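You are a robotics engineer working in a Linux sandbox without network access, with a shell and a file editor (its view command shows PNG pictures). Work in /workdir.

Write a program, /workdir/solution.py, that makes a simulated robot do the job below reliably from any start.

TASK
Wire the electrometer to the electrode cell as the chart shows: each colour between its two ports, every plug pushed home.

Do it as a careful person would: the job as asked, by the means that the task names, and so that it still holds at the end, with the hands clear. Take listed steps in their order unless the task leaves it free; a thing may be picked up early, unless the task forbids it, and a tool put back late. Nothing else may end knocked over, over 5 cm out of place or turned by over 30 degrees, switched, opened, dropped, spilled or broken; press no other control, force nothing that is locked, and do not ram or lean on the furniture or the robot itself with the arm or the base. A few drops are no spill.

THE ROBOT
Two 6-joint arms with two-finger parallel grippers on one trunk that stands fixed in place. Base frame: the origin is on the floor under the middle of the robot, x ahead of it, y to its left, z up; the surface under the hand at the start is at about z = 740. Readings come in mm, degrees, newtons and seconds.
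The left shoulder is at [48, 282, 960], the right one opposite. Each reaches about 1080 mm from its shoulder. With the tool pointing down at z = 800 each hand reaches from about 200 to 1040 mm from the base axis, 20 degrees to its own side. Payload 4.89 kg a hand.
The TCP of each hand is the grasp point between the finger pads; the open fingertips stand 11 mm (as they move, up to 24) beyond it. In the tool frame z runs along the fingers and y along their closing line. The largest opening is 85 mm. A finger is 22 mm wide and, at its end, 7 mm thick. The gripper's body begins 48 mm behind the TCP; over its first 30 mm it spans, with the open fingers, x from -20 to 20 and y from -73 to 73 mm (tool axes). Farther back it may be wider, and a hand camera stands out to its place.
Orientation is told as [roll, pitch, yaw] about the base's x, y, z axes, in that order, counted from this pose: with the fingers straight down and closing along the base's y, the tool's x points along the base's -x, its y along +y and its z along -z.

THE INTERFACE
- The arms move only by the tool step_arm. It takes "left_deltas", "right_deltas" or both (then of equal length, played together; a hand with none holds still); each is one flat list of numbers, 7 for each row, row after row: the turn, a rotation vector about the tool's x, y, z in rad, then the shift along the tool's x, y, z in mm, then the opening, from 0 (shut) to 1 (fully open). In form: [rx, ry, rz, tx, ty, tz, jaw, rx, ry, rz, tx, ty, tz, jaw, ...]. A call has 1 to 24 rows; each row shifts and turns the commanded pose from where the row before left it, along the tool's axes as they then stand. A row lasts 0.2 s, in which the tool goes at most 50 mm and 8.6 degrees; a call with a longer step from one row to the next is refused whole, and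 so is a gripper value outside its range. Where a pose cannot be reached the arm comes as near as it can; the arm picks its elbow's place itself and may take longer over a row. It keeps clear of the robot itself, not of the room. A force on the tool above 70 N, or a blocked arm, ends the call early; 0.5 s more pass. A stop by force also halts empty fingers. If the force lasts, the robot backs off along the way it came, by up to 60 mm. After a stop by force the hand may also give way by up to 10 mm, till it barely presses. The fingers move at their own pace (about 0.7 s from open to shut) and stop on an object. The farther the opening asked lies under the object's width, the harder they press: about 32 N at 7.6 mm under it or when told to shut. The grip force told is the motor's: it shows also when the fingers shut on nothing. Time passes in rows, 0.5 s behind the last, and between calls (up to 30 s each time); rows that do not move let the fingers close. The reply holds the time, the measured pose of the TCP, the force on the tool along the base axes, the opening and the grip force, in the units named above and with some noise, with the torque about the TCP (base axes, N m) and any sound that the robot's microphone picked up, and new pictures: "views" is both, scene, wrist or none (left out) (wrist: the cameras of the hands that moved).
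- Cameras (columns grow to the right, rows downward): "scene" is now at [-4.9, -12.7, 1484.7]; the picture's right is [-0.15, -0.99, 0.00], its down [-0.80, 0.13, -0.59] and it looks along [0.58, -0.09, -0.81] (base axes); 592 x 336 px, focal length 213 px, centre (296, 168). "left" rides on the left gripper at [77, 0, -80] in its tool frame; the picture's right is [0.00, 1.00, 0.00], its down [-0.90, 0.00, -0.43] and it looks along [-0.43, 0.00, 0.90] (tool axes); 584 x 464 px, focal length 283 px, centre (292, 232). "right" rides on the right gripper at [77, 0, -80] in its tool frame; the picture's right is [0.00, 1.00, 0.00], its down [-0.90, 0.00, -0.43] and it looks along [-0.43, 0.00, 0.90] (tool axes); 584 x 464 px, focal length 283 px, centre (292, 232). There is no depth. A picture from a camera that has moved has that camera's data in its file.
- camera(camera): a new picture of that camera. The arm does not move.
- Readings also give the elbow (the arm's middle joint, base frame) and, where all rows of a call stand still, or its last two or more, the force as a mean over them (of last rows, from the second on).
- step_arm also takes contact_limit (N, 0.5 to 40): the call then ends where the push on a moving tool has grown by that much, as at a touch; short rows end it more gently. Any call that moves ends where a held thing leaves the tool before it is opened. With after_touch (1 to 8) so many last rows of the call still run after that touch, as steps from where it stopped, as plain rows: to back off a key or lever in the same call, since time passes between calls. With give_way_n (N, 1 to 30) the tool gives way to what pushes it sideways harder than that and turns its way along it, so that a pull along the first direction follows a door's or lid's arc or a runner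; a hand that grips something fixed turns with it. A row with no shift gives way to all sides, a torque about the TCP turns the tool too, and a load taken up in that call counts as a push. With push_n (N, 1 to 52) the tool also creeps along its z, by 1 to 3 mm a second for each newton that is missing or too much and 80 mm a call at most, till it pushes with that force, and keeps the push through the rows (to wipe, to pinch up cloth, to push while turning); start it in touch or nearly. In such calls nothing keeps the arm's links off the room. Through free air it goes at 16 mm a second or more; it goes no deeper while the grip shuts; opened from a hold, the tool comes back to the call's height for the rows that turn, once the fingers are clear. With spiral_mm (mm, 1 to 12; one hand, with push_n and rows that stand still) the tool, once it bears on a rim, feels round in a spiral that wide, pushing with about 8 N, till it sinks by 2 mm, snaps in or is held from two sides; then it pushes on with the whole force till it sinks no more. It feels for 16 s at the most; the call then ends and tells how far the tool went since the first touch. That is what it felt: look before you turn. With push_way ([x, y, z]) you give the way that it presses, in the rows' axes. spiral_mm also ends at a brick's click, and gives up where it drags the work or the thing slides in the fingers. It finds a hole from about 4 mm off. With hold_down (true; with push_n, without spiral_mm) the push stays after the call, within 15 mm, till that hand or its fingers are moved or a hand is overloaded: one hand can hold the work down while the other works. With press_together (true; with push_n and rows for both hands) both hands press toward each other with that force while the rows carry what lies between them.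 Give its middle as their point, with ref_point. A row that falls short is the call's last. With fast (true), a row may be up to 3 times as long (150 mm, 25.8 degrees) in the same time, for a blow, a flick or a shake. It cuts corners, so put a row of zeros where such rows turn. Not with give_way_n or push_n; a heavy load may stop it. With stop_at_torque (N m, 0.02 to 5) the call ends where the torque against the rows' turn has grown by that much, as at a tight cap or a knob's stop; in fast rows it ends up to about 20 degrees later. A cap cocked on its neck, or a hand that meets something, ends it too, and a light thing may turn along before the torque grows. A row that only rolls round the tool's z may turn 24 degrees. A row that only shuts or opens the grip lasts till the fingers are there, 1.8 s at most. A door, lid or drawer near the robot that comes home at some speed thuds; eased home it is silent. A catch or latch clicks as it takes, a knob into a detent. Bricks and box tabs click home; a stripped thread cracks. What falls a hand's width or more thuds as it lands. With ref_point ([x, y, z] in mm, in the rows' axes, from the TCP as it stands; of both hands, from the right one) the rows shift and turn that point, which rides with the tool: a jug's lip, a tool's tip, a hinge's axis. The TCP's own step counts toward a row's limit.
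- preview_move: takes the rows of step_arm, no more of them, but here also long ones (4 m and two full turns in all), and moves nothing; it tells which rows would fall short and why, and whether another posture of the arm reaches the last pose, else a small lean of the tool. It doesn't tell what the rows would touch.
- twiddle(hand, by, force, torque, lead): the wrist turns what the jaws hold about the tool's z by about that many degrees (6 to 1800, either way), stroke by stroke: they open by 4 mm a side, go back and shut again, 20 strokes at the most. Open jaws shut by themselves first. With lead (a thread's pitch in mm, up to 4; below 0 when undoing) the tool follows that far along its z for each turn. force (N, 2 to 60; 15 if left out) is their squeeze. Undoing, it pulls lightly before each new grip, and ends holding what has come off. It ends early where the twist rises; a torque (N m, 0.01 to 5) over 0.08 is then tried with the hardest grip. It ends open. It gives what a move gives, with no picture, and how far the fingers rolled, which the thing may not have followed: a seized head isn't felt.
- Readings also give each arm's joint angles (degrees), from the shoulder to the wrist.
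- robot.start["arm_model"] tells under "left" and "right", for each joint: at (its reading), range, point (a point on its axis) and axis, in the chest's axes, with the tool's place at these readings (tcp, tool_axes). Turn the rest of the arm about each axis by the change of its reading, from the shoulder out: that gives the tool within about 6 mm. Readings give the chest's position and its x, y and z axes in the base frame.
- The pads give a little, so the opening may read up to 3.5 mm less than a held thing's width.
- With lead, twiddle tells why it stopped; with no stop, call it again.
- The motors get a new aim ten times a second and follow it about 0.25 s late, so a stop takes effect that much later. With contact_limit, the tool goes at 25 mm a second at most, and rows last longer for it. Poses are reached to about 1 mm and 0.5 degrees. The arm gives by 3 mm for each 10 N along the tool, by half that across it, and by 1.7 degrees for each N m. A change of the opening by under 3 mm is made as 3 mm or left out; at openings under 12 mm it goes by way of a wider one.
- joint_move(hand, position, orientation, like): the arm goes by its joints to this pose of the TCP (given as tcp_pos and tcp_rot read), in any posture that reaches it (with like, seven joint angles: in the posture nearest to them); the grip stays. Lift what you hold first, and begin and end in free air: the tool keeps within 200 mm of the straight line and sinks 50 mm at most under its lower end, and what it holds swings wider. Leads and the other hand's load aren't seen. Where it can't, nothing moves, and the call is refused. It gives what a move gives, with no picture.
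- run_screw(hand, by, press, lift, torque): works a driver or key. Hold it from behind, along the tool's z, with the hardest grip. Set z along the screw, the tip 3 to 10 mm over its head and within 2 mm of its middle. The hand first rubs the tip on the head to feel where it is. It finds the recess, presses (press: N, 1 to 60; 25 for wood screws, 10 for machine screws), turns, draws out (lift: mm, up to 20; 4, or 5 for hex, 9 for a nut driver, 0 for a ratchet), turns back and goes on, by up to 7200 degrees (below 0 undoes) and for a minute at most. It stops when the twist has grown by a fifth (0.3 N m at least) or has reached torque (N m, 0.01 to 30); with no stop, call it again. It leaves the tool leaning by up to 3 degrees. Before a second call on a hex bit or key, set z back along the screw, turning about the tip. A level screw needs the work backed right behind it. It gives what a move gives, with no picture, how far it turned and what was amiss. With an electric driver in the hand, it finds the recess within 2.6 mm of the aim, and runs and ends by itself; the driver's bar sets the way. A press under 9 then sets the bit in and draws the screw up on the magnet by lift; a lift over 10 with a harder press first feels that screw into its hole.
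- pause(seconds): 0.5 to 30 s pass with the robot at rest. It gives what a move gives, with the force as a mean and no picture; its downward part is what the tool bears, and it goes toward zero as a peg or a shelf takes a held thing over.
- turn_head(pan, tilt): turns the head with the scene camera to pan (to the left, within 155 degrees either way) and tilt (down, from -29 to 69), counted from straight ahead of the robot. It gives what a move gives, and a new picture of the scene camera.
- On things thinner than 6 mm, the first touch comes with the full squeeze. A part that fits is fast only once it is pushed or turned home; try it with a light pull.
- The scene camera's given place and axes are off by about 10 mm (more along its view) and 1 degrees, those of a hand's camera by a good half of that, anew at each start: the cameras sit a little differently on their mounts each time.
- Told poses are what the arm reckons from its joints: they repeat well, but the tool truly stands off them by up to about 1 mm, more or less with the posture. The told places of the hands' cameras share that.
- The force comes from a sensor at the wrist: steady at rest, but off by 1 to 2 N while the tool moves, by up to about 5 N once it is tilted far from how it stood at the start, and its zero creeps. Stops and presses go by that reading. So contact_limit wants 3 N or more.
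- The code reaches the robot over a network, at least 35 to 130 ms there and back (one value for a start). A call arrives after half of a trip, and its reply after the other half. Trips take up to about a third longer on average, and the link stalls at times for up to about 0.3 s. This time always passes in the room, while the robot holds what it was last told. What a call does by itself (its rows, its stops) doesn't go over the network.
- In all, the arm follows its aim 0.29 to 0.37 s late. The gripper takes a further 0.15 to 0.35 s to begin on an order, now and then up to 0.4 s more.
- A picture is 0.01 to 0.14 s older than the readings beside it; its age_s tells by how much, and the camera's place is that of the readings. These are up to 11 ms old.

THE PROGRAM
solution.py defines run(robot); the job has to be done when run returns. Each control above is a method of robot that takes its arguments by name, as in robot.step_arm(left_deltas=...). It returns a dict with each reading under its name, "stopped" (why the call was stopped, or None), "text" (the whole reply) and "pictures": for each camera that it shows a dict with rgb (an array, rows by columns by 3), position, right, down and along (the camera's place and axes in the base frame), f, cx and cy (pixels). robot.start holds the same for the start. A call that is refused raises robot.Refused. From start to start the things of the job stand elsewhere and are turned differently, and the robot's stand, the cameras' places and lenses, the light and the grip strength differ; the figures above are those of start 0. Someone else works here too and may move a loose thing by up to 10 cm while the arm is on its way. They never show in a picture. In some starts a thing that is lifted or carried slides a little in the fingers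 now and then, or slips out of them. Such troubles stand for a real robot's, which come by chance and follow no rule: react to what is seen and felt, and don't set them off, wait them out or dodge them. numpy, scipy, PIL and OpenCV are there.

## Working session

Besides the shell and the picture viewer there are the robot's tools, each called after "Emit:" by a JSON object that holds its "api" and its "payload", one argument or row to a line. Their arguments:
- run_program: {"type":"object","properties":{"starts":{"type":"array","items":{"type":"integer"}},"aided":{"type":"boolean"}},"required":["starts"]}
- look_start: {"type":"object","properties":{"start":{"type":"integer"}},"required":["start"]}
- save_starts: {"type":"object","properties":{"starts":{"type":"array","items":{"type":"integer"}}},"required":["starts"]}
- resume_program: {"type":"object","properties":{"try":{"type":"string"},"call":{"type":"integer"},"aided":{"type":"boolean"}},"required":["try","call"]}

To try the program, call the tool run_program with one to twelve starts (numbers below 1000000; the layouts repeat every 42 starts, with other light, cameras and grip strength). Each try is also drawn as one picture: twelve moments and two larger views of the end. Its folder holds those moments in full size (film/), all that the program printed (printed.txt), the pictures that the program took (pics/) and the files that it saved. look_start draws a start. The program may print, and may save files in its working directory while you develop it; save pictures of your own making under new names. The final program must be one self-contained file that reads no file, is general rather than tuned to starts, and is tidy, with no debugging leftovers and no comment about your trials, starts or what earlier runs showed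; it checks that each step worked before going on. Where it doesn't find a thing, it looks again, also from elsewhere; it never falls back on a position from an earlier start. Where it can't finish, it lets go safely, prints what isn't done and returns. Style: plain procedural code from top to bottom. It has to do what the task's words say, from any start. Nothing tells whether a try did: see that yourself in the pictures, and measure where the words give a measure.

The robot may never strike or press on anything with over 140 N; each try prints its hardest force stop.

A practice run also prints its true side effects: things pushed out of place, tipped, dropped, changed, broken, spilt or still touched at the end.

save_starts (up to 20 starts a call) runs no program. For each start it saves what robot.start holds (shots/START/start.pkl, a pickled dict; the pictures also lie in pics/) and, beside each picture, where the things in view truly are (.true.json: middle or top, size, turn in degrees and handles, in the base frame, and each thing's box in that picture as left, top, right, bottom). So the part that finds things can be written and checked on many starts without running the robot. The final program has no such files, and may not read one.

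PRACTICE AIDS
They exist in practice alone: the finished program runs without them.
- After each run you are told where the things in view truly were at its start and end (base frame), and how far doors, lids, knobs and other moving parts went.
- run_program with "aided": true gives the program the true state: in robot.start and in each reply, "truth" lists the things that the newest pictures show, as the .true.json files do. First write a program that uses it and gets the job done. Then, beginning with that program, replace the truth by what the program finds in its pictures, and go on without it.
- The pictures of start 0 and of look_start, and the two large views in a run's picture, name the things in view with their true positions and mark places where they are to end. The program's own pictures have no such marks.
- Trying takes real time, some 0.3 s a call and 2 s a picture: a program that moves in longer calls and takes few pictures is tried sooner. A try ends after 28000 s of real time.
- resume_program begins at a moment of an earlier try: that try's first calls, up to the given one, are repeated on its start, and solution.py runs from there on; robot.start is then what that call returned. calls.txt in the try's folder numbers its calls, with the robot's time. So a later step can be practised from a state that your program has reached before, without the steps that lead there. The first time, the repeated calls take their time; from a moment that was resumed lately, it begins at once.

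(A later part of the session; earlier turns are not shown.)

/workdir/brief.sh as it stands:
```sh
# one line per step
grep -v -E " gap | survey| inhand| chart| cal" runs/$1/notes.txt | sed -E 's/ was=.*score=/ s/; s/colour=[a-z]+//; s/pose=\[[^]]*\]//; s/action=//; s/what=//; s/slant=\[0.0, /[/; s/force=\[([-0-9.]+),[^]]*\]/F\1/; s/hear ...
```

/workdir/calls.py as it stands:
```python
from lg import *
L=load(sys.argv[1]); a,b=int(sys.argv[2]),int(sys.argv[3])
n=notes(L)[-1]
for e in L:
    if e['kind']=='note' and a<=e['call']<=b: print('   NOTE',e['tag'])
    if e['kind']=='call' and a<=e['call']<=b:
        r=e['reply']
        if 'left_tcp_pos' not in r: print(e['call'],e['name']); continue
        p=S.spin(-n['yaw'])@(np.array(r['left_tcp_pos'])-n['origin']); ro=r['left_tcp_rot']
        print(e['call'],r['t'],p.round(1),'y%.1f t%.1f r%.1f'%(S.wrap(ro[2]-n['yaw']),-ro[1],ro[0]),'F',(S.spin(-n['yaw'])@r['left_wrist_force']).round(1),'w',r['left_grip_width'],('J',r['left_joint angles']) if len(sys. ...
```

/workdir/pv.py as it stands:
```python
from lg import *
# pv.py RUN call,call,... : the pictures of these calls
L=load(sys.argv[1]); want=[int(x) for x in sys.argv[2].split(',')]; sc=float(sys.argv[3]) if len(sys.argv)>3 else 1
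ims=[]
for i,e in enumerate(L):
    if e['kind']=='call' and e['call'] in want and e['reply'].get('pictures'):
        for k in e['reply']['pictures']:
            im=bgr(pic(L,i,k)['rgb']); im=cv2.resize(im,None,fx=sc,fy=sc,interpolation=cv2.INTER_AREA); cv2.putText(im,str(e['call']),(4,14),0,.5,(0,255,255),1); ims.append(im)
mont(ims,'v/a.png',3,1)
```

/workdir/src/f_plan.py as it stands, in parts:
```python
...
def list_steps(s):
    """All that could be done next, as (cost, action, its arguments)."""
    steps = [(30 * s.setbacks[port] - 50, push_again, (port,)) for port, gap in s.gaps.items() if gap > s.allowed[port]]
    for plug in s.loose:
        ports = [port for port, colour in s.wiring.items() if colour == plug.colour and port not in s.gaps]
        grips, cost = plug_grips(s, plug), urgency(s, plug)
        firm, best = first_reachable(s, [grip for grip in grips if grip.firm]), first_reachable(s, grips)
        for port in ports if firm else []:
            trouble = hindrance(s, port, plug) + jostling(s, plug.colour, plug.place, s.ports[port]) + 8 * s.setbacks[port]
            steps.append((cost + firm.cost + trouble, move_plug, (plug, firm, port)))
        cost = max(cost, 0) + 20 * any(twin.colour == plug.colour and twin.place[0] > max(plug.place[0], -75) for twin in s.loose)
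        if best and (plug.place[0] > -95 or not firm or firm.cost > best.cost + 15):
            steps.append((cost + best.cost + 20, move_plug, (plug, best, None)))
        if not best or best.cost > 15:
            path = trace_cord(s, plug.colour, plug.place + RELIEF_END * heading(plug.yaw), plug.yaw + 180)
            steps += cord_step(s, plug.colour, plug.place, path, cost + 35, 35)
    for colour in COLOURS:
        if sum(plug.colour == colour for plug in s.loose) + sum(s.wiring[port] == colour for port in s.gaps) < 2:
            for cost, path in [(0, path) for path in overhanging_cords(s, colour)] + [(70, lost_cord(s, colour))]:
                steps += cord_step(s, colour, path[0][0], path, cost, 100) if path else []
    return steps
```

Emit:
{"api": "run_program", "payload": {
  "starts": [0,7,8,23,27,4,5,6,9,10,11,12],
  "aided": true
}}

```text
start 0: the program ran to its end; ended at 835 s after 192 calls; force stops 0; side effects: none; picture: runs/017_start0/film.png
truly, at the start (base frame, mm): red test lead middle [680.0, 165.0, 744.0]; red plug middle [542.0, 86.0, 746.0], turned -62.0 degrees; red plug middle [527.0, 113.0, 746.0], turned -89.0 degrees; white test lead middle [450.0, -215.0, 743.0]; white plug middle [523.0, -71.0, 746.0], turned 136.0 degrees; white plug middle [553.0, -91.0, 746.0], turned -18.0 degrees; blue test lead middle [692.0, 164.0, 744.0]; blue plug middle [792.0, 295.0, 746.0], turned 22.0 degrees; blue plug middle [819.0, 260.0, 747.0], turned 143.0 degrees; green test lead middle [367.0, -151.0, 743.0]; green plug middle [429.0, -2.0, 746.0], turned 140.0 degrees; green plug middle [460.0, -19.0, 746.0], turned 28.0 degrees; yellow test lead middle [810.0, 157.0, 743.0]; yellow plug middle [692.0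, 46.0, 746.0], turned 151.0 degrees; yellow plug middle [671.0, 75.0, 746.0], turned 137.0 degrees
truly, at the end (base frame, mm): red test lead middle [545.0, 42.0, 755.0]; red plug middle [761.0, 87.0, 778.0], turned 44.0 degrees; red plug middle [510.0, -165.0, 778.0], turned 41.0 degrees; white test lead middle [534.0, -77.0, 756.0]; white plug middle [480.0, -195.0, 778.0], turned 47.0 degrees; white plug middle [701.0, 26.0, 778.0], turned -115.0 degrees; blue test lead middle [597.0, 89.0, 755.0]; blue plug middle [731.0, 57.0, 778.0], turned -158.0 degrees; blue plug middle [601.0, -73.0, 778.0], turned 42.0 degrees; green test lead middle [596.0, 81.0, 756.0]; green plug middle [571.0, -104.0, 778.0], turned 44.0 degrees; yellow test lead middle [607.0, 27.0, 763.0]; yellow plug middle [670.0, -4.0, 778.0], turned 46.0 degrees; yellow plug middle [540.0, -134.0, 778.0], turned 45.0 degrees
All ten plugs are home.
real 1803 cpu 51

start 7: the program ran to its end; ended at 1276 s after 274 calls; force stops 0; side effects: none; picture: runs/017_start7/film.png
truly, at the start (base frame, mm): red test lead middle [416.0, 759.0, 743.0]; red plug middle [421.0, 598.0, 746.0], turned -29.0 degrees; red plug middle [388.0, 611.0, 746.0], turned 164.0 degrees; white test lead middle [507.0, 255.0, 743.0]; white plug middle [513.0, 416.0, 746.0], turned 165.0 degrees; white plug middle [548.0, 411.0, 746.0], turned 32.0 degrees; blue test lead middle [475.0, 638.0, 743.0]; blue plug middle [457.0, 799.0, 746.0], turned 167.0 degrees; blue plug middle [493.0, 799.0, 746.0], turned 7.0 degrees; green test lead middle [427.0, 238.0, 743.0]; green plug middle [395.0, 396.0, 746.0], turned 179.0 degrees; green plug middle [430.0, 399.0, 746.0], turned 46.0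 degrees; yellow test lead middle [545.0, 730.0, 743.0]; yellow plug middle [560.0, 567.0, 746.0], turned 175.0 degrees; yellow plug middle [525.0, 574.0, 746.0], turned 172.0 degrees; air filter middle [480.0, 933.0, 760.0], turned -90.0 degrees
truly, at the end (base frame, mm): red test lead middle [462.0, 462.0, 760.0]; red plug middle [577.0, 650.0, 778.0], turned 89.0 degrees; white test lead middle [452.0, 406.0, 755.0]; white plug middle [577.0, 564.0, 778.0], turned 90.0 degrees; blue test lead middle [447.0, 514.0, 758.0]; blue plug middle [577.0, 607.0, 778.0], turned 88.0 degrees; blue plug middle [577.0, 423.0, 778.0], turned 86.0 degrees; green test lead middle [465.0, 542.0, 756.0]; green plug middle [577.0, 693.0, 778.0], turned 89.0 degrees; green plug middle [577.0, 380.0, 778.0], turned 88.0 degrees; yellow test lead middle [493.0, 506.0, 764.0]; yellow plug middle [577.0, 521.0, 778.0], turned 91.0 degrees; yellow plug middle [577.0, 337.0, 778.0], turned 89.0 degrees; dial thermometer middle [565.0, 899.0, 791.0], turned -90.0 degrees; specimen carrier middle [565.0, 963.0, 823.0], turned -90.0 degrees; air filter middle [480.0, 933.0, 760.0], turned -90.0 degrees
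All ten plugs are home.
real 3216 cpu 80

start 8: the program ran to its end; ended at 1474 s after 303 calls; force stops 0; side effects: none; picture: runs/017_start8/film.png
truly, at the start (base frame, mm): red test lead middle [771.0, 219.0, 743.0]; red plug middle [648.0, 115.0, 746.0], turned -57.0 degrees; red plug middle [626.0, 146.0, 746.0], turned 133.0 degrees; white test lead middle [491.0, -190.0, 743.0]; white plug middle [580.0, -54.0, 746.0], turned 131.0 degrees; white plug middle [607.0, -77.0, 746.0], turned 16.0 degrees; blue test lead middle [751.0, 147.0, 743.0]; blue plug middle [844.0, 277.0, 746.0], turned 129.0 degrees; blue plug middle [878.0, 252.0, 746.0], turned -40.0 degrees; green test lead middle [398.0, -83.0, 743.0]; green plug middle [510.0, 33.0, 746.0], turned 120.0 degrees; green plug middle [533.0, 6.0, 746.0], turned 5.0 degrees; yellow test lead middle [829.0, 121.0, 743.0]; yellow plug middle [726.0, -3.0, 746.0], turned 151.0 degrees; yellow plug middle [701.0, 23.0, 746.0], turned 141.0 degrees
truly, at the end (base frame, mm): red test lead middle [607.0, 21.0, 763.0]; red plug middle [832.0, 87.0, 778.0], turned 43.0 degrees; red plug middle [580.0, -164.0, 778.0], turned -93.0 degrees; white test lead middle [578.0, -22.0, 761.0]; white plug middle [771.0, 26.0, 778.0], turned -134.0 degrees; white plug middle [550.0, -195.0, 778.0], turned 47.0 degrees; blue test lead middle [675.0, 69.0, 755.0]; blue plug middle [672.0, -73.0, 778.0], turned -119.0 degrees; blue plug middle [802.0, 57.0, 778.0], turned -133.0 degrees; green test lead middle [659.0, 100.0, 757.0]; green plug middle [863.0, 118.0, 778.0], turned 26.0 degrees; green plug middle [641.0, -104.0, 778.0], turned 45.0 degrees; yellow test lead middle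 [677.0, 21.0, 761.0]; yellow plug middle [741.0, -4.0, 778.0], turned 45.0 degrees; yellow plug middle [611.0, -134.0, 778.0], turned 45.0 degrees
All ten plugs are home.
real 3395 cpu 95

start 23: the program ran to its end; ended at 1301 s after 283 calls; force stops 0; side effects: none; picture: runs/017_start23/film.png
truly, at the start (base frame, mm): red test lead middle [845.0, 251.0, 745.0]; red plug middle [704.0, 180.0, 750.0], turned -69.0 degrees; red plug middle [684.0, 217.0, 747.0], turned -69.0 degrees; white test lead middle [572.0, -22.0, 743.0]; white plug middle [718.0, 47.0, 746.0], turned 99.0 degrees; white plug middle [730.0, 13.0, 746.0], turned -17.0 degrees; blue test lead middle [817.0, 253.0, 744.0]; blue plug middle [935.0, 362.0, 746.0], turned -50.0 degrees; blue plug middle [958.0, 333.0, 747.0], turned 173.0 degrees; green test lead middle [453.0, 14.0, 736.0]; green plug middle [577.0, 116.0, 746.0], turned -58.0 degrees; green plug middle [596.0, 85.0, 746.0], turned -58.0 degrees; yellow test lead middle [910.0, 210.0, 744.0]; yellow plug middle [805.0, 82.0, 746.0], turned 137.0 degrees; yellow plug middle [785.0, 114.0, 746.0], turned 130.0 degrees
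truly, at the end (base frame, mm): red test lead middle [710.0, 79.0, 761.0]; red plug middle [651.0, -94.0, 778.0], turned -136.0 degrees; red plug middle [903.0, 158.0, 778.0], turned 43.0 degrees; white test lead middle [663.0, 91.0, 757.0]; white plug middle [621.0, -124.0, 778.0], turned 40.0 degrees; white plug middle [842.0, 97.0, 778.0], turned 42.0 degrees; blue test lead middle [735.0, 136.0, 759.0]; blue plug middle [872.0, 127.0, 778.0], turned 3.0 degrees; blue plug middle [743.0, -3.0, 778.0], turned 41.0 degrees; green test lead middle [720.0, 100.0, 759.0]; green plug middle [933.0, 188.0, 778.0], turned -135.0 degrees; green plug middle [712.0, -33.0, 778.0], turned -127.0 degrees; yellow test lead middle [736.0, 92.0, 778.0]; yellow plug middle [682.0, -64.0, 778.0], turned 44.0 degrees; yellow plug middle [812.0, 66.0, 778.0], turned 46.0 degrees; dial thermometer middle [1071.0, 342.0, 791.0], turned -135.0 degrees
All ten plugs are home.
real 2983 cpu 92

start 27: the program ran to its end; ended at 1014 s after 215 calls; force stops 0; side effects: none; picture: runs/017_start27/film.png
truly, at the start (base frame, mm): red test lead middle [279.0, 683.0, 743.0]; red plug middle [318.0, 526.0, 746.0], turned -2.0 degrees; red plug middle [283.0, 521.0, 746.0], turned -162.0 degrees; white test lead middle [457.0, 143.0, 743.0]; white plug middle [416.0, 300.0, 746.0], turned -178.0 degrees; white plug middle [452.0, 305.0, 746.0], turned 48.0 degrees; blue test lead middle [357.0, 558.0, 743.0]; blue plug middle [354.0, 720.0, 746.0], turned 154.0 degrees; blue plug middle [390.0, 717.0, 746.0], turned -2.0 degrees; green test lead middle [255.0, 247.0, 733.0]; green plug middle [284.0, 405.0, 746.0], turned -19.0 degrees; green plug middle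 [318.0, 393.0, 746.0], turned -19.0 degrees; yellow test lead middle [421.0, 583.0, 743.0]; yellow plug middle [452.0, 424.0, 746.0], turned -150.0 degrees; yellow plug middle [416.0, 422.0, 746.0], turned -165.0 degrees; air filter middle [380.0, 903.0, 760.0], turned -90.0 degrees
truly, at the end (base frame, mm): red test lead middle [370.0, 359.0, 762.0]; red plug middle [477.0, 194.0, 778.0], turned 90.0 degrees; white test lead middle [355.0, 302.0, 764.0]; white plug middle [477.0, 151.0, 778.0], turned 87.0 degrees; white plug middle [477.0, 464.0, 778.0], turned 90.0 degrees; blue test lead middle [343.0, 410.0, 766.0]; blue plug middle [477.0, 507.0, 778.0], turned 90.0 degrees; blue plug middle [477.0, 323.0, 778.0], turned -87.0 degrees; green test lead middle [379.0, 376.0, 765.0]; green plug middle [476.0, 280.0, 778.0], turned -88.0 degrees; yellow test lead middle [377.0, 372.0, 759.0]; yellow plug middle [477.0, 237.0, 778.0], turned 90.0 degrees; yellow plug middle [477.0, 421.0, 778.0], turned 90.0 degrees
All ten plugs are home.
real 2221 cpu 68

start 4: the program ran to its end; ended at 1041 s after 221 calls; force stops 0; side effects: none; picture: runs/017_start4/film.png
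truly, at the start (base frame, mm): red test lead middle [415.0, 681.0, 743.0]; red plug middle [425.0, 520.0, 746.0], turned -12.0 degrees; red plug middle [389.0, 521.0, 746.0], turned -169.0 degrees; white test lead middle [497.0, 280.0, 743.0]; white plug middle [507.0, 445.0, 746.0], turned 171.0 degrees; white plug middle [538.0, 430.0, 746.0], turned 155.0 degrees; blue test lead middle [477.0, 646.0, 743.0]; blue plug middle [456.0, 804.0, 746.0], turned 179.0 degrees; blue plug middle [491.0, 808.0, 746.0], turned 9.0 degrees; green test lead middle [424.0, 233.0, 744.0]; green plug middle [381.0, 387.0, 746.0], turned -158.0 degrees; green plug middle [422.0, 393.0, 746.0], turned -171.0 degrees; yellow test lead middle [551.0, 698.0, 743.0]; yellow plug middle [556.0, 536.0, 746.0], turned -166.0 degrees; yellow plug middle [520.0, 539.0, 746.0], turned -176.0 degrees; dial thermometer middle [565.0, 899.0, 791.0], turned -90.0 degrees
truly, at the end (base frame, mm): red test lead middle [455.0, 474.0, 757.0]; red plug middle [577.0, 650.0, 778.0], turned 89.0 degrees; white test lead middle [517.0, 384.0, 762.0]; white plug middle [577.0, 564.0, 778.0], turned -89.0 degrees; blue test lead middle [432.0, 539.0, 758.0]; blue plug middle [577.0, 607.0, 778.0], turned 91.0 degrees; blue plug middle [577.0, 423.0, 778.0], turned 63.0 degrees; green test lead middle [466.0, 538.0, 763.0]; green plug middle [577.0, 693.0, 778.0], turned 110.0 degrees; green plug middle [577.0, 380.0, 778.0], turned 91.0 degrees; yellow test lead middle [482.0, 492.0, 760.0]; yellow plug middle [577.0, 521.0, 778.0], turned 89.0 degrees; yellow plug middle [577.0, 337.0, 778.0], turned 87.0 degrees; dial thermometer middle [565.0, 899.0, 791.0], turned -90.0 degrees; specimen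 carrier middle [565.0, 963.0, 823.0], turned -90.0 degrees; air filter middle [480.0, 933.0, 760.0], turned -90.0 degrees
All ten plugs are home.
real 2146 cpu 72

start 5: the program ran to its end; ended at 919 s after 205 calls; force stops 0; side effects: none; picture: runs/017_start5/film.png
truly, at the start (base frame, mm): red test lead middle [762.0, 402.0, 743.0]; red plug middle [656.0, 280.0, 746.0], turned -56.0 degrees; red plug middle [631.0, 307.0, 746.0], turned 144.0 degrees; white test lead middle [474.0, 4.0, 743.0]; white plug middle [596.0, 110.0, 746.0], turned 118.0 degrees; white plug middle [616.0, 80.0, 746.0], turned -16.0 degrees; blue test lead middle [748.0, 295.0, 743.0]; blue plug middle [852.0, 419.0, 746.0], turned 118.0 degrees; blue plug middle [877.0, 393.0, 746.0], turned -38.0 degrees; green test lead middle [378.0, 47.0, 743.0]; green plug middle [504.0, 147.0, 746.0], turned 113.0 degrees; green plug middle [523.0, 117.0, 746.0], turned -27.0 degrees; yellow test lead middle [848.0, 287.0, 743.0]; yellow plug middle [744.0, 164.0, 746.0], turned 147.0 degrees; yellow plug middle [719.0, 190.0, 746.0], turned 140.0 degrees; dial thermometer middle [1000.0, 413.0, 791.0], turned -135.0 degrees
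truly, at the end (base frame, mm): red test lead middle [622.0, 181.0, 756.0]; red plug middle [832.0, 229.0, 778.0], turned 43.0 degrees; red plug middle [580.0, -23.0, 778.0], turned -20.0 degrees; white test lead middle [575.0, 150.0, 757.0]; white plug middle [771.0, 168.0, 778.0], turned 45.0 degrees; white plug middle [550.0, -54.0, 778.0], turned 50.0 degrees; blue test lead middle [661.0, 240.0, 754.0]; blue plug middle [802.0, 198.0, 778.0], turned 37.0 degrees; blue plug middle [672.0, 68.0, 778.0], turned -135.0 degrees; green test lead middle [662.0, 212.0, 758.0]; green plug middle [863.0, 259.0, 778.0], turned -106.0 degrees; green plug middle [641.0, 38.0, 778.0], turned -157.0 degrees; yellow test lead middle [667.0, 164.0, 760.0]; yellow plug middle [741.0, 137.0, 778.0], turned 45.0 degrees; yellow plug middle [611.0, 7.0, 778.0], turned 45.0 degrees; dial thermometer middle [1000.0, 413.0, 791.0], turned -135.0 degrees
All ten plugs are home.
real 2147 cpu 61

start 6: the program ran to its end; ended at 1379 s after 281 calls; force stops 0; side effects: none; picture: runs/017_start6/film.png
truly, at the start (base frame, mm): red test lead middle [638.0, 254.0, 742.0]; red plug middle [567.0, 109.0, 746.0], turned -33.0 degrees; red plug middle [536.0, 128.0, 746.0], turned -33.0 degrees; white test lead middle [375.0, -101.0, 744.0]; white plug middle [525.0, -29.0, 746.0], turned -64.0 degrees; white plug middle [532.0, -84.0, 746.0], turned 41.0 degrees; blue test lead middle [706.0, 165.0, 744.0]; blue plug middle [798.0, 297.0, 747.0], turned 164.0 degrees; blue plug middle [827.0, 273.0, 747.0], turned -47.0 degrees; green test lead middle [380.0, -122.0, 744.0]; green plug middle [442.0, 27.0, 746.0], turned 140.0 degrees; green plug middle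 [474.0, 10.0, 747.0], turned -172.0 degrees; yellow test lead middle [726.0, 166.0, 743.0]; yellow plug middle [664.0, 18.0, 746.0], turned 167.0 degrees; yellow plug middle [631.0, 33.0, 747.0], turned -18.0 degrees; air filter middle [893.0, 356.0, 760.0], turned -135.0 degrees
truly, at the end (base frame, mm): red test lead middle [551.0, 52.0, 759.0]; red plug middle [761.0, 87.0, 778.0], turned 42.0 degrees; red plug middle [510.0, -165.0, 778.0], turned 42.0 degrees; white test lead middle [508.0, 8.0, 758.0]; white plug middle [701.0, 26.0, 778.0], turned -134.0 degrees; white plug middle [479.0, -195.0, 778.0], turned 45.0 degrees; blue test lead middle [632.0, 82.0, 765.0]; blue plug middle [731.0, 57.0, 778.0], turned 45.0 degrees; blue plug middle [601.0, -73.0, 778.0], turned 13.0 degrees; green test lead middle [604.0, 82.0, 762.0]; green plug middle [570.0, -104.0, 778.0], turned 45.0 degrees; yellow test lead middle [608.0, 25.0, 766.0]; yellow plug middle [540.0, -134.0, 778.0], turned 44.0 degrees; yellow plug middle [670.0, -4.0, 778.0], turned -134.0 degrees
All ten plugs are home.
real 3583 cpu 86

start 9: the program ran to its end; ended at 809 s after 185 calls; force stops 0; side effects: none; picture: runs/017_start9/film.png
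truly, at the start (base frame, mm): red test lead middle [743.0, 294.0, 743.0]; red plug middle [633.0, 173.0, 746.0], turned -68.0 degrees; red plug middle [618.0, 205.0, 746.0], turned 121.0 degrees; white test lead middle [451.0, -196.0, 743.0]; white plug middle [524.0, -52.0, 746.0], turned 140.0 degrees; white plug middle [554.0, -72.0, 746.0], turned 11.0 degrees; blue test lead middle [610.0, 88.0, 743.0]; blue plug middle [713.0, 212.0, 746.0], turned 117.0 degrees; blue plug middle [738.0, 186.0, 746.0], turned -36.0 degrees; green test lead middle [365.0, -133.0, 743.0]; green plug middle [451.0, 4.0, 746.0], turned 135.0 degrees; green plug middle [479.0, -18.0, 746.0], turned 5.0 degrees; yellow test lead middle [750.0, 157.0, 743.0]; yellow plug middle [665.0, 19.0, 746.0], turned 157.0 degrees; yellow plug middle [637.0, 42.0, 746.0], turned 149.0 degrees
truly, at the end (base frame, mm): red test lead middle [548.0, 31.0, 757.0]; red plug middle [762.0, 87.0, 778.0], turned 43.0 degrees; red plug middle [510.0, -165.0, 778.0], turned 40.0 degrees; white test lead middle [520.0, -63.0, 764.0]; white plug middle [701.0, 26.0, 778.0], turned -135.0 degrees; white plug middle [479.0, -195.0, 778.0], turned 45.0 degrees; blue test lead middle [580.0, 46.0, 756.0]; blue plug middle [731.0, 57.0, 778.0], turned 43.0 degrees; blue plug middle [601.0, -73.0, 778.0], turned 40.0 degrees; green test lead middle [579.0, 58.0, 759.0]; green plug middle [792.0, 117.0, 778.0], turned 42.0 degrees; green plug middle [571.0, -104.0, 778.0], turned -126.0 degrees; yellow test lead middle [583.0, 25.0, 761.0]; yellow plug middle [670.0, -4.0, 778.0], turned 45.0 degrees; yellow plug middle [540.0, -134.0, 778.0], turned 44.0 degrees
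All ten plugs are home.
real 1768 cpu 51

start 10: the program ran to its end; ended at 1236 s after 273 calls; force stops 0; side effects: none; picture: runs/017_start10/film.png
truly, at the start (base frame, mm): red test lead middle [826.0, 320.0, 743.0]; red plug middle [719.0, 202.0, 746.0], turned -55.0 degrees; red plug middle [696.0, 229.0, 746.0], turned 136.0 degrees; white test lead middle [563.0, -77.0, 743.0]; white plug middle [665.0, 51.0, 746.0], turned 134.0 degrees; white plug middle [686.0, 24.0, 746.0], turned 139.0 degrees; blue test lead middle [788.0, 186.0, 743.0]; blue plug middle [888.0, 312.0, 746.0], turned 115.0 degrees; blue plug middle [916.0, 286.0, 747.0], turned 166.0 degrees; green test lead middle [479.0, -150.0, 745.0]; green plug middle [548.0, -1.0, 746.0], turned 147.0 degrees; green plug middle [575.0, -24.0, 746.0], turned -27.0 degrees; yellow test lead middle [861.0, 198.0, 743.0]; yellow plug middle [774.0, 60.0, 746.0], turned -176.0 degrees; yellow plug middle [749.0, 85.0, 746.0], turned 134.0 degrees
truly, at the end (base frame, mm): red test lead middle [661.0, 87.0, 759.0]; red plug middle [868.0, 122.0, 778.0], turned 43.0 degrees; red plug middle [616.0, -129.0, 778.0], turned 39.0 degrees; white test lead middle [626.0, 34.0, 759.0]; white plug middle [807.0, 62.0, 778.0], turned 45.0 degrees; white plug middle [586.0, -160.0, 778.0], turned 46.0 degrees; blue test lead middle [681.0, 124.0, 755.0]; blue plug middle [707.0, -38.0, 778.0], turned -131.0 degrees; blue plug middle [837.0, 92.0, 778.0], turned 41.0 degrees; green test lead middle [693.0, 102.0, 766.0]; green plug middle [677.0, -68.0, 778.0], turned 41.0 degrees; green plug middle [898.0, 153.0, 778.0], turned 45.0 degrees; yellow test lead middle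 [701.0, 54.0, 770.0]; yellow plug middle [776.0, 31.0, 778.0], turned 42.0 degrees; yellow plug middle [646.0, -99.0, 778.0], turned 45.0 degrees
All ten plugs are home.
real 2887 cpu 71

start 11: the program ran to its end; ended at 3231 s after 630 calls; force stops 0; side effects: none; picture: runs/017_start11/film.png
truly, at the start (base frame, mm): red test lead middle [633.0, 242.0, 743.0]; red plug middle [547.0, 105.0, 746.0], turned -49.0 degrees; red plug middle [519.0, 127.0, 746.0], turned 152.0 degrees; white test lead middle [445.0, -143.0, 744.0]; white plug middle [566.0, -35.0, 746.0], turned 114.0 degrees; white plug middle [585.0, -65.0, 746.0], turned -26.0 degrees; blue test lead middle [641.0, 159.0, 743.0]; blue plug middle [739.0, 287.0, 746.0], turned 115.0 degrees; blue plug middle [765.0, 263.0, 746.0], turned -31.0 degrees; green test lead middle [459.0, -127.0, 743.0]; green plug middle [473.0, 35.0, 746.0], turned 162.0 degrees; green plug middle [507.0, 25.0, 746.0], turned -18.0 degrees; yellow test lead middle [758.0, 129.0, 743.0]; yellow plug middle [653.0, 4.0, 746.0], turned 130.0 degrees; yellow plug middle [633.0, 34.0, 746.0], turned 127.0 degrees
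truly, at the end (base frame, mm): red test lead middle [574.0, 20.0, 760.0]; red plug middle [510.0, -165.0, 778.0], turned -131.0 degrees; red plug middle [761.0, 87.0, 778.0], turned -131.0 degrees; white test lead middle [566.0, -66.0, 773.0]; white plug middle [479.0, -195.0, 778.0], turned 43.0 degrees; white plug middle [700.0, 26.0, 778.0], turned -133.0 degrees; blue test lead middle [589.0, 36.0, 755.0]; blue plug middle [731.0, 57.0, 778.0], turned 43.0 degrees; blue plug middle [601.0, -73.0, 777.0], turned 24.0 degrees; green test lead middle [619.0, 22.0, 774.0]; green plug middle [568.0, -101.0, 778.0], turned -135.0 degrees; yellow test lead middle [623.0, 11.0, 769.0]; yellow plug middle [540.0, -134.0, 778.0], turned 45.0 degrees; yellow plug middle [670.0, -4.0, 778.0], turned 45.0 degrees
Not done, because no way was found to go on. Not home: the blue plug for port 6 from the left.
real 6850 cpu 162

start 12: the program ran to its end; ended at 999 s after 213 calls; force stops 0; side effects: none; picture: runs/017_start12/film.png
truly, at the start (base frame, mm): red test lead middle [414.0, 680.0, 743.0]; red plug middle [432.0, 520.0, 746.0], turned -8.0 degrees; red plug middle [396.0, 520.0, 746.0], turned -168.0 degrees; white test lead middle [547.0, 241.0, 743.0]; white plug middle [495.0, 394.0, 746.0], turned -174.0 degrees; white plug middle [530.0, 401.0, 746.0], turned 53.0 degrees; blue test lead middle [429.0, 596.0, 743.0]; blue plug middle [420.0, 757.0, 746.0], turned 161.0 degrees; blue plug middle [456.0, 755.0, 746.0], turned 6.0 degrees; green test lead middle [339.0, 270.0, 710.0]; green plug middle [381.0, 418.0, 747.0], turned -26.0 degrees; green plug middle [414.0, 398.0, 747.0], turned -31.0 degrees; yellow test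 lead middle [527.0, 696.0, 743.0]; yellow plug middle [555.0, 537.0, 746.0], turned -162.0 degrees; yellow plug middle [519.0, 534.0, 746.0], turned -170.0 degrees
truly, at the end (base frame, mm): red test lead middle [475.0, 468.0, 758.0]; red plug middle [577.0, 294.0, 778.0], turned 89.0 degrees; white test lead middle [444.0, 415.0, 756.0]; white plug middle [577.0, 564.0, 778.0], turned 86.0 degrees; white plug middle [577.0, 251.0, 778.0], turned 88.0 degrees; blue test lead middle [473.0, 518.0, 764.0]; blue plug middle [577.0, 607.0, 778.0], turned 89.0 degrees; blue plug middle [577.0, 423.0, 778.0], turned -85.0 degrees; green test lead middle [483.0, 510.0, 763.0]; green plug middle [577.0, 380.0, 778.0], turned -89.0 degrees; yellow test lead middle [527.0, 501.0, 771.0]; yellow plug middle [577.0, 337.0, 778.0], turned 89.0 degrees; yellow plug middle [577.0, 521.0, 778.0], turned -87.0 degrees
All ten plugs are home.
real 2183 cpu 65
```

```bash
cd /workdir; sh brief.sh 017_start11 175 | sed -E 's/ \| hover s[0-9.]+//; s/press F/p/g; s/grip c/g/; s/move_plug //' | head -75
```

```text
14 t38 c-8 (blue@[-171, 300]/91 grip(c1 t8 r0 l0) 2) | g1 cv5.34 | p-2.0 | p-6.8 | push gap=-0.44 F-11.3 () | push gap=-2.07 F-15.7 (s
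28 t97 c-5 (red@[-213, 38]/-83 grip(c2 t0 r5 l0) 1) | g1 cv5.34 | p-4.5 | p-3.1 | push gap=1.62 F-18.2 () | push gap=-3.68 F-11.0 (sna
42 t155 c10 (green@[-178, -65]/123 grip(c3 t0 r-10 l0) 0) | g4 cv4.22 | p-2.4 | p-6.4 | push gap=-1.21 F-9.0 (snap) | push gap=-1.78 F
55 t218 c35 (white@[-30, -56]/80 grip(c16 t0 r-20 l0) None) | g15 cv2.00 | lay spot=[-140.0, -150.0, 6.5] turn=80.38 |
63 t270 c17 (white@[-65, -42]/70 grip(c10 t8 r0 l0) 9) | g3 cv4.71 | p-1.6 | p-4.5 | push gap=0.80 F-15.5 () | push gap=-3.02 F-14.8 (
77 t326 c25 (blue@[-135, 295]/91 grip(c1 t8 r0 l0) 5) | g0 cv4.71 | p-1.6 | p-6.8 | push gap=-1.41 F-9.1 (snap) | push gap=-1.77 F-18.
90 t390 c38 (yellow@[-30, 46]/-102 grip(c19 t0 r20 l0) None) |
93 t421 c44 (yellow@[-65, 53]/-101 grip(c1 t0 r5 l0) None) | g1 cv5.34 | lay spot=[-130.0, 225.0, 6.5] turn=-90.00 |
102 t478 push_again cost=-50 (2) | push gap=0.85 F-17.5 () | push gap=-0.43 F-23.8 () |
110 t516 c22 (white@[-158, -147]/97 grip(c1 t8 r0 l0) 3) | g0 cv4.71 | p-1.1 | p-5.4 | push gap=-1.15 F-8.8 (snap) | push gap=-2.35 F-
123 t576 pull_cord c42 (yellow [-42.3, -61.6, 6.5] grip(c7 t0 r0 l-0) 35) | cord length=45.00 opening=12.00 | lay spot=[-150.0, -165.0, 6.5] turn=-68.07 |
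130 t627 c50 (yellow@[-115, -116]/-8 grip(c7 t8 r0 l0) None) | g6 cv4.71 | lay spot=[-110.0, -75.0, 6.5] turn=-8.29 |
138 t674 c26 (yellow@[-111, -76]/-5 grip(c1 t8 r0 l0) 7) | g0 cv4.71 | p-2.2 | p-2.9 | push gap=-0.60 F-10.5 (snap) | push gap=-1.09 F
151 t726 c20 (yellow@[-152, 195]/159 grip(c1 t8 r0 l0) 4) | g0 cv4.71 | p-2.7 | p-3.7 | push gap=-1.01 F-10.9 (snap) | push gap=-1.29 
165 t785 c46 (green@[-108, -18]/-169 grip(c12 t0 r0 l4) None) | g29 cv2.20 | lay spot=[-130.0, 195.0, 6.5] turn=-90.00 | caught F-0.1 |
176 t843 c20 (green@[-165, 160]/64 grip(c1 t8 r0 l0) 6) | g0 cv4.71 | p-1.1 | p-3.0 | push gap=1.64 F-18.7 () | push gap=-0.55 F-21.7 
191 t905 push_again cost=-50 (5) |
198 t941 push_again cost=-50 (6) | push gap=1.58 F-20.0 () | push gap=-1.53 F-18.9 () | push gap=-3.94 F-20.6 () |
209 t983 push_again cost=-20 (5) |
216 t1020 push_again cost=-20 (6) | push gap=1.58 F-17.5 () | push gap=-0.61 F-19.4 () | push gap=-3.65 F-19.9 () |
227 t1060 push_again cost=10 (5) |
234 t1097 push_again cost=10 (6) | push gap=2.50 F-20.2 () | push gap=0.31 F-23.7 () |
243 t1135 push_again cost=40 (5) |
250 t1173 push_again cost=70 (5) | shed pull=[0.1, -0.4, -0.8] slack=[-70.0, -78.3, 65.0, 0.2, 0.0, 0.0] |
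261 t1219 c83 (red@[-173, 0]/-123 grip(c71 t8 r0 l0) 8) | g70 cv4.71 | p-19.2 | p-15.2 | p-12.4 | p-9.3 | p-12.2 | p
281 t1288 c33 (red@[-26, -171]/-58 grip(c13 t0 r25 l0) None) | g21 cv0.88 | lay spot=[-170.0, -75.0, 6.5] turn=-57.91 |
290 t1342 c2 (red@[-186, -118]/-90 grip(c1 t8 r0 l0) 8) | g0 cv4.71 | p-4.2 | p-3.0 | push gap=2.22 F-19.9 () | push gap=-3.15 F-11.3 
305 t1398 push_again cost=100 (5) |
311 t1433 push_again cost=130 (5) |
317 t1467 push_again cost=160 (5) |
323 t1502 push_again cost=190 (5) |
329 t1536 push_again cost=220 (5) |
335 t1571 push_again cost=250 (5) |
341 t1606 push_again cost=280 (5) |
347 t1640 push_again cost=310 (5) |
353 t1675 push_again cost=340 (5) |
359 t1709 push_again cost=370 (5) |
365 t1744 push_again cost=400 (5) |
371 t1778 push_again cost=430 (5) |
377 t1813 push_again cost=460 (5) |
383 t1848 push_again cost=490 (5) |
389 t1883 push_again cost=520 (5) |
395 t1917 push_again cost=550 (5) |
401 t1952 push_again cost=580 (5) |
407 t1987 push_again cost=610 (5) |
413 t2022 push_again cost=640 (5) |
419 t2056 push_again cost=670 (5) |
425 t2091 push_again cost=700 (5) |
431 t2126 push_again cost=730 (5) |
438 t2162 push_again cost=-50 (3) | push gap=0.34 F-16.7 () | push gap=-0.30 F-23.0 () |
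447 t2200 push_again cost=760 (5) |
453 t2234 push_again cost=790 (5) | shed pull=[0.4, -0.3, -1.1] slack=[-70.0, -65.6, 65.0, 0.0, 0.0, 0.0] |
463 t2278 push_again cost=820 (5) |
469 t2313 push_again cost=850 (5) |
475 t2348 push_again cost=880 (5) |
481 t2382 push_again cost=910 (5) |
487 t2417 push_again cost=940 (5) |
493 t2452 push_again cost=970 (5) |
499 t2487 push_again cost=1000 (5) |
505 t2522 push_again cost=1030 (5) |
511 t2556 push_again cost=1060 (5) |
517 t2592 push_again cost=1090 (5) |
523 t2626 push_again cost=1120 (5) |
529 t2661 push_again cost=1150 (5) |
535 t2696 push_again cost=1180 (5) |
541 t2730 push_again cost=1210 (5) |
547 t2765 push_again cost=1240 (5) |
553 t2800 push_again cost=1270 (5) |
559 t2835 push_again cost=1300 (5) |
565 t2869 push_again cost=1330 (5) |
571 t2904 push_again cost=1360 (5) |
577 t2939 push_again cost=1390 (5) |
583 t2974 push_again cost=1420 (5) |
589 t3008 push_again cost=1450 (5) |
```

```bash
cd /workdir && python3 calls.py 017_start11 165 200 | grep -v NOTE | cut -c1-140; grep -E " gap port=(5|6) " runs/017_start11/notes.txt | sed -n '10,24p' | cut -c1-80;  python3 pv.py 017_start11 164,175,187,188,189,190,191,192,199 0.85
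```

```text
165 785.2 [ -58.8 -175.5  250.4] y0.0 t-9.9 r-0.2 F [ 0.8 -0.4  0.5] w 20.8  
166 792.3 [-94.8 -28.   84.5] y175.8 t-0.9 r0.1 F [ 0.2 -0.6  0.1] w 20.8  
167 793.7 [-97.9 -15.8  70.2] y-169.7 t0.3 r0.0 F [ 0.9 -1.1  0.4] w 20.8  
168 796.9 [-105.6  -17.6   28.8] y-174.0 t0.3 r0.1 F [ 0.5 -0.4  2.2] w 20.8  
169 798.7 [-105.7  -18.2   28.9] y-173.9 t-0.0 r-0.1 F [ 0.4 -1.1  2.4] w 12.8  
170 807.1 [-119.7  105.6   84.2] y29.5 t-0.1 r0.1 F [ 0.4 -1.3 -0.7] w 12.8  
171 810.4 [-125.5  157.8   84.2] y-39.6 t0.3 r-0.5 F [-0.1 -0.5 -0.6] w 12.8  ['stopped in row 11 (left hand): the force on the tool changed
172 812.4 [-121.6  128.    84.2] y-39.5 t0.4 r-0.5 F [-0.1 -0.2 -0.1] w 12.8  
173 815.6 [-121.3  126.7   29.6] y-39.5 t0.4 r-0.5 F [0.3 0.1 1.3] w 12.8  
174 817.0 [-122.   127.7   29.5] y-39.5 t0.4 r-0.5 F [0.5 0.2 0.7] w 20.8  
175 827.6 [-58.4 174.1 249.8] y-0.1 t-10.0 r0.2 F [ 0.5 -0.1  0. ] w 20.8  
176 842.6 [ -58.1 -175.5  250.4] y-0.1 t-10.0 r0.2 F [0.6 0.1 0.2] w 20.8  
177 847.9 [-171.6  146.2   66.4] y64.2 t7.8 r-0.2 F [ 0.6 -0.9 -0.2] w 20.8  
178 850.9 [-167.7  152.4   25.7] y64.1 t7.8 r-0.1 F [-0.8 -0.8  1.9] w 20.8  
179 852.9 [-167.9  152.5   25.8] y64.1 t7.8 r0.0 F [ 0.1 -0.2  3.2] w 12.8  
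180 867.7 [-50.7 -91.8  57.4] y0.0 t7.9 r-0.1 F [-0.4  0.6  0.7] w 12.8  
181 868.9 [-50.8 -92.   57.3] y0.0 t7.9 r-0.2 F [-0.8  0.4  0.8] w 12.8  
182 camera
183 870.9 [-38.1 -92.8  56.8] y0.0 t8.1 r0.2 F [-1.9  0.1 -1.4] w 12.8  
184 872.1 [-34.2 -92.7  56.7] y-0.1 t8.1 r0.2 F [-3.9 -1.2 -0.3] w 12.8  
185 873.5 [-26.8 -92.7  56.6] y-0.1 t7.4 r0.2 F [-19.6  -0.5   1.8] w 12.8  
186 874.5 [-24.7 -92.7  56.1] y-0.1 t7.1 r0.2 F [-22.6  -1.5   2.6] w 12.8  
187 876.1 [-25.1 -93.3  55.6] y-0.1 t7.8 r0.2 F [-0.1 -0.  -0.8] w 21.6  
188 885.8 [ -58.6 -176.5  249.2] y-0.1 t-9.7 r0.2 F [ 0.4 -0.6  0.3] w 21.6  
189 900.9 [-58.7 174.6 250. ] y-0.1 t-9.7 r0.1 F [ 0.6 -0.9  0.1] w 21.6  
190 903.5 [  5.4 -49.6 149.5] y0.0 t-0.1 r0.3 F [ 1.  -0.3  0.2] w 21.6  
191 905.1 [  4.3 -91.8 150.1] y0.0 t-0.0 r0.3 F [0.1 0.2 0.1] w 21.6  
192 907.4 [-33.5 -49.2  98.2] y0.0 t7.8 r-0.1 F [-0.4 -0.6 -0.4] w 21.6  
193 910.2 [-28.3 -49.1  66.9] y-0.1 t7.8 r0.0 F [-2.2  0.8  3. ] w 20.8  ['stopped in row 8 (left hand): the force on the tool changed ']
194 911.8 [-29.3 -49.4  67.2] y0.0 t7.8 r0.0 F [-1.3  0.2  2.8] w 20.4  
195 922.0 [ -58.7 -174.7  248.7] y0.0 t-9.9 r-0.1 F [ 0.8 -0.9  0.3] w 20.4  
196 937.0 [-59.1 175.2 248.4] y0.0 t-9.9 r-0.2 F [ 0.4 -0.8  0.1] w 20.4  
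197 939.8 [  5.6 -49.1 149.6] y0.1 t0.1 r0.1 F [ 0.1 -0.3 -0.2] w 20.4  
198 941.4 [  5.4 -92.  150. ] y0.1 t0.1 r0.1 F [ 0.1 -0.6  0.2] w 20.4  
199 943.7 [-34.3 -92.1  98. ] y0.1 t7.9 r-0.1 F [ 0.7 -0.4  0.2] w 20.4  
200 946.4 [-27.2 -91.5  56.6] y0.1 t7.9 r0.0 F [-0.1 -0.5  0.3] w 20.4  
176 t843 gap port=5 gap=-0.07 aside=-0.36 score=0.92 turn=-0.31
189 t901 gap port=5 gap=2.18 aside=-0.06 score=0.79 turn=0.14
190 t904 gap port=5 gap=2.66 aside=0.70 score=0.90 turn=-2.32
190 t904 gap port=6 gap=2.91 aside=-0.89 score=0.97 turn=0.25
191 t905 gap port=6 gap=3.13 aside=-0.41 score=0.99 turn=-1.19
196 t937 gap port=5 gap=2.63 aside=0.10 score=0.77 turn=2.12
197 t940 gap port=5 gap=2.56 aside=0.82 score=0.87 turn=-1.61
197 t940 gap port=6 gap=3.19 aside=-0.61 score=0.97 turn=0.36
198 t941 gap port=6 gap=3.26 aside=-0.31 score=0.99 turn=-1.23
207 t979 gap port=5 gap=2.24 aside=-0.81 score=0.83 turn=3.54
208 t982 gap port=5 gap=2.62 aside=0.28 score=0.89 turn=-1.30
208 t982 gap port=6 gap=3.02 aside=-0.58 score=0.97 turn=-0.25
209 t983 gap port=6 gap=3.63 aside=-0.07 score=0.99 turn=-1.19
214 t1016 gap port=5 gap=2.36 aside=0.29 score=0.80 turn=1.65
215 t1018 gap port=5 gap=2.24 aside=0.67 score=0.90 turn=-1.55
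```

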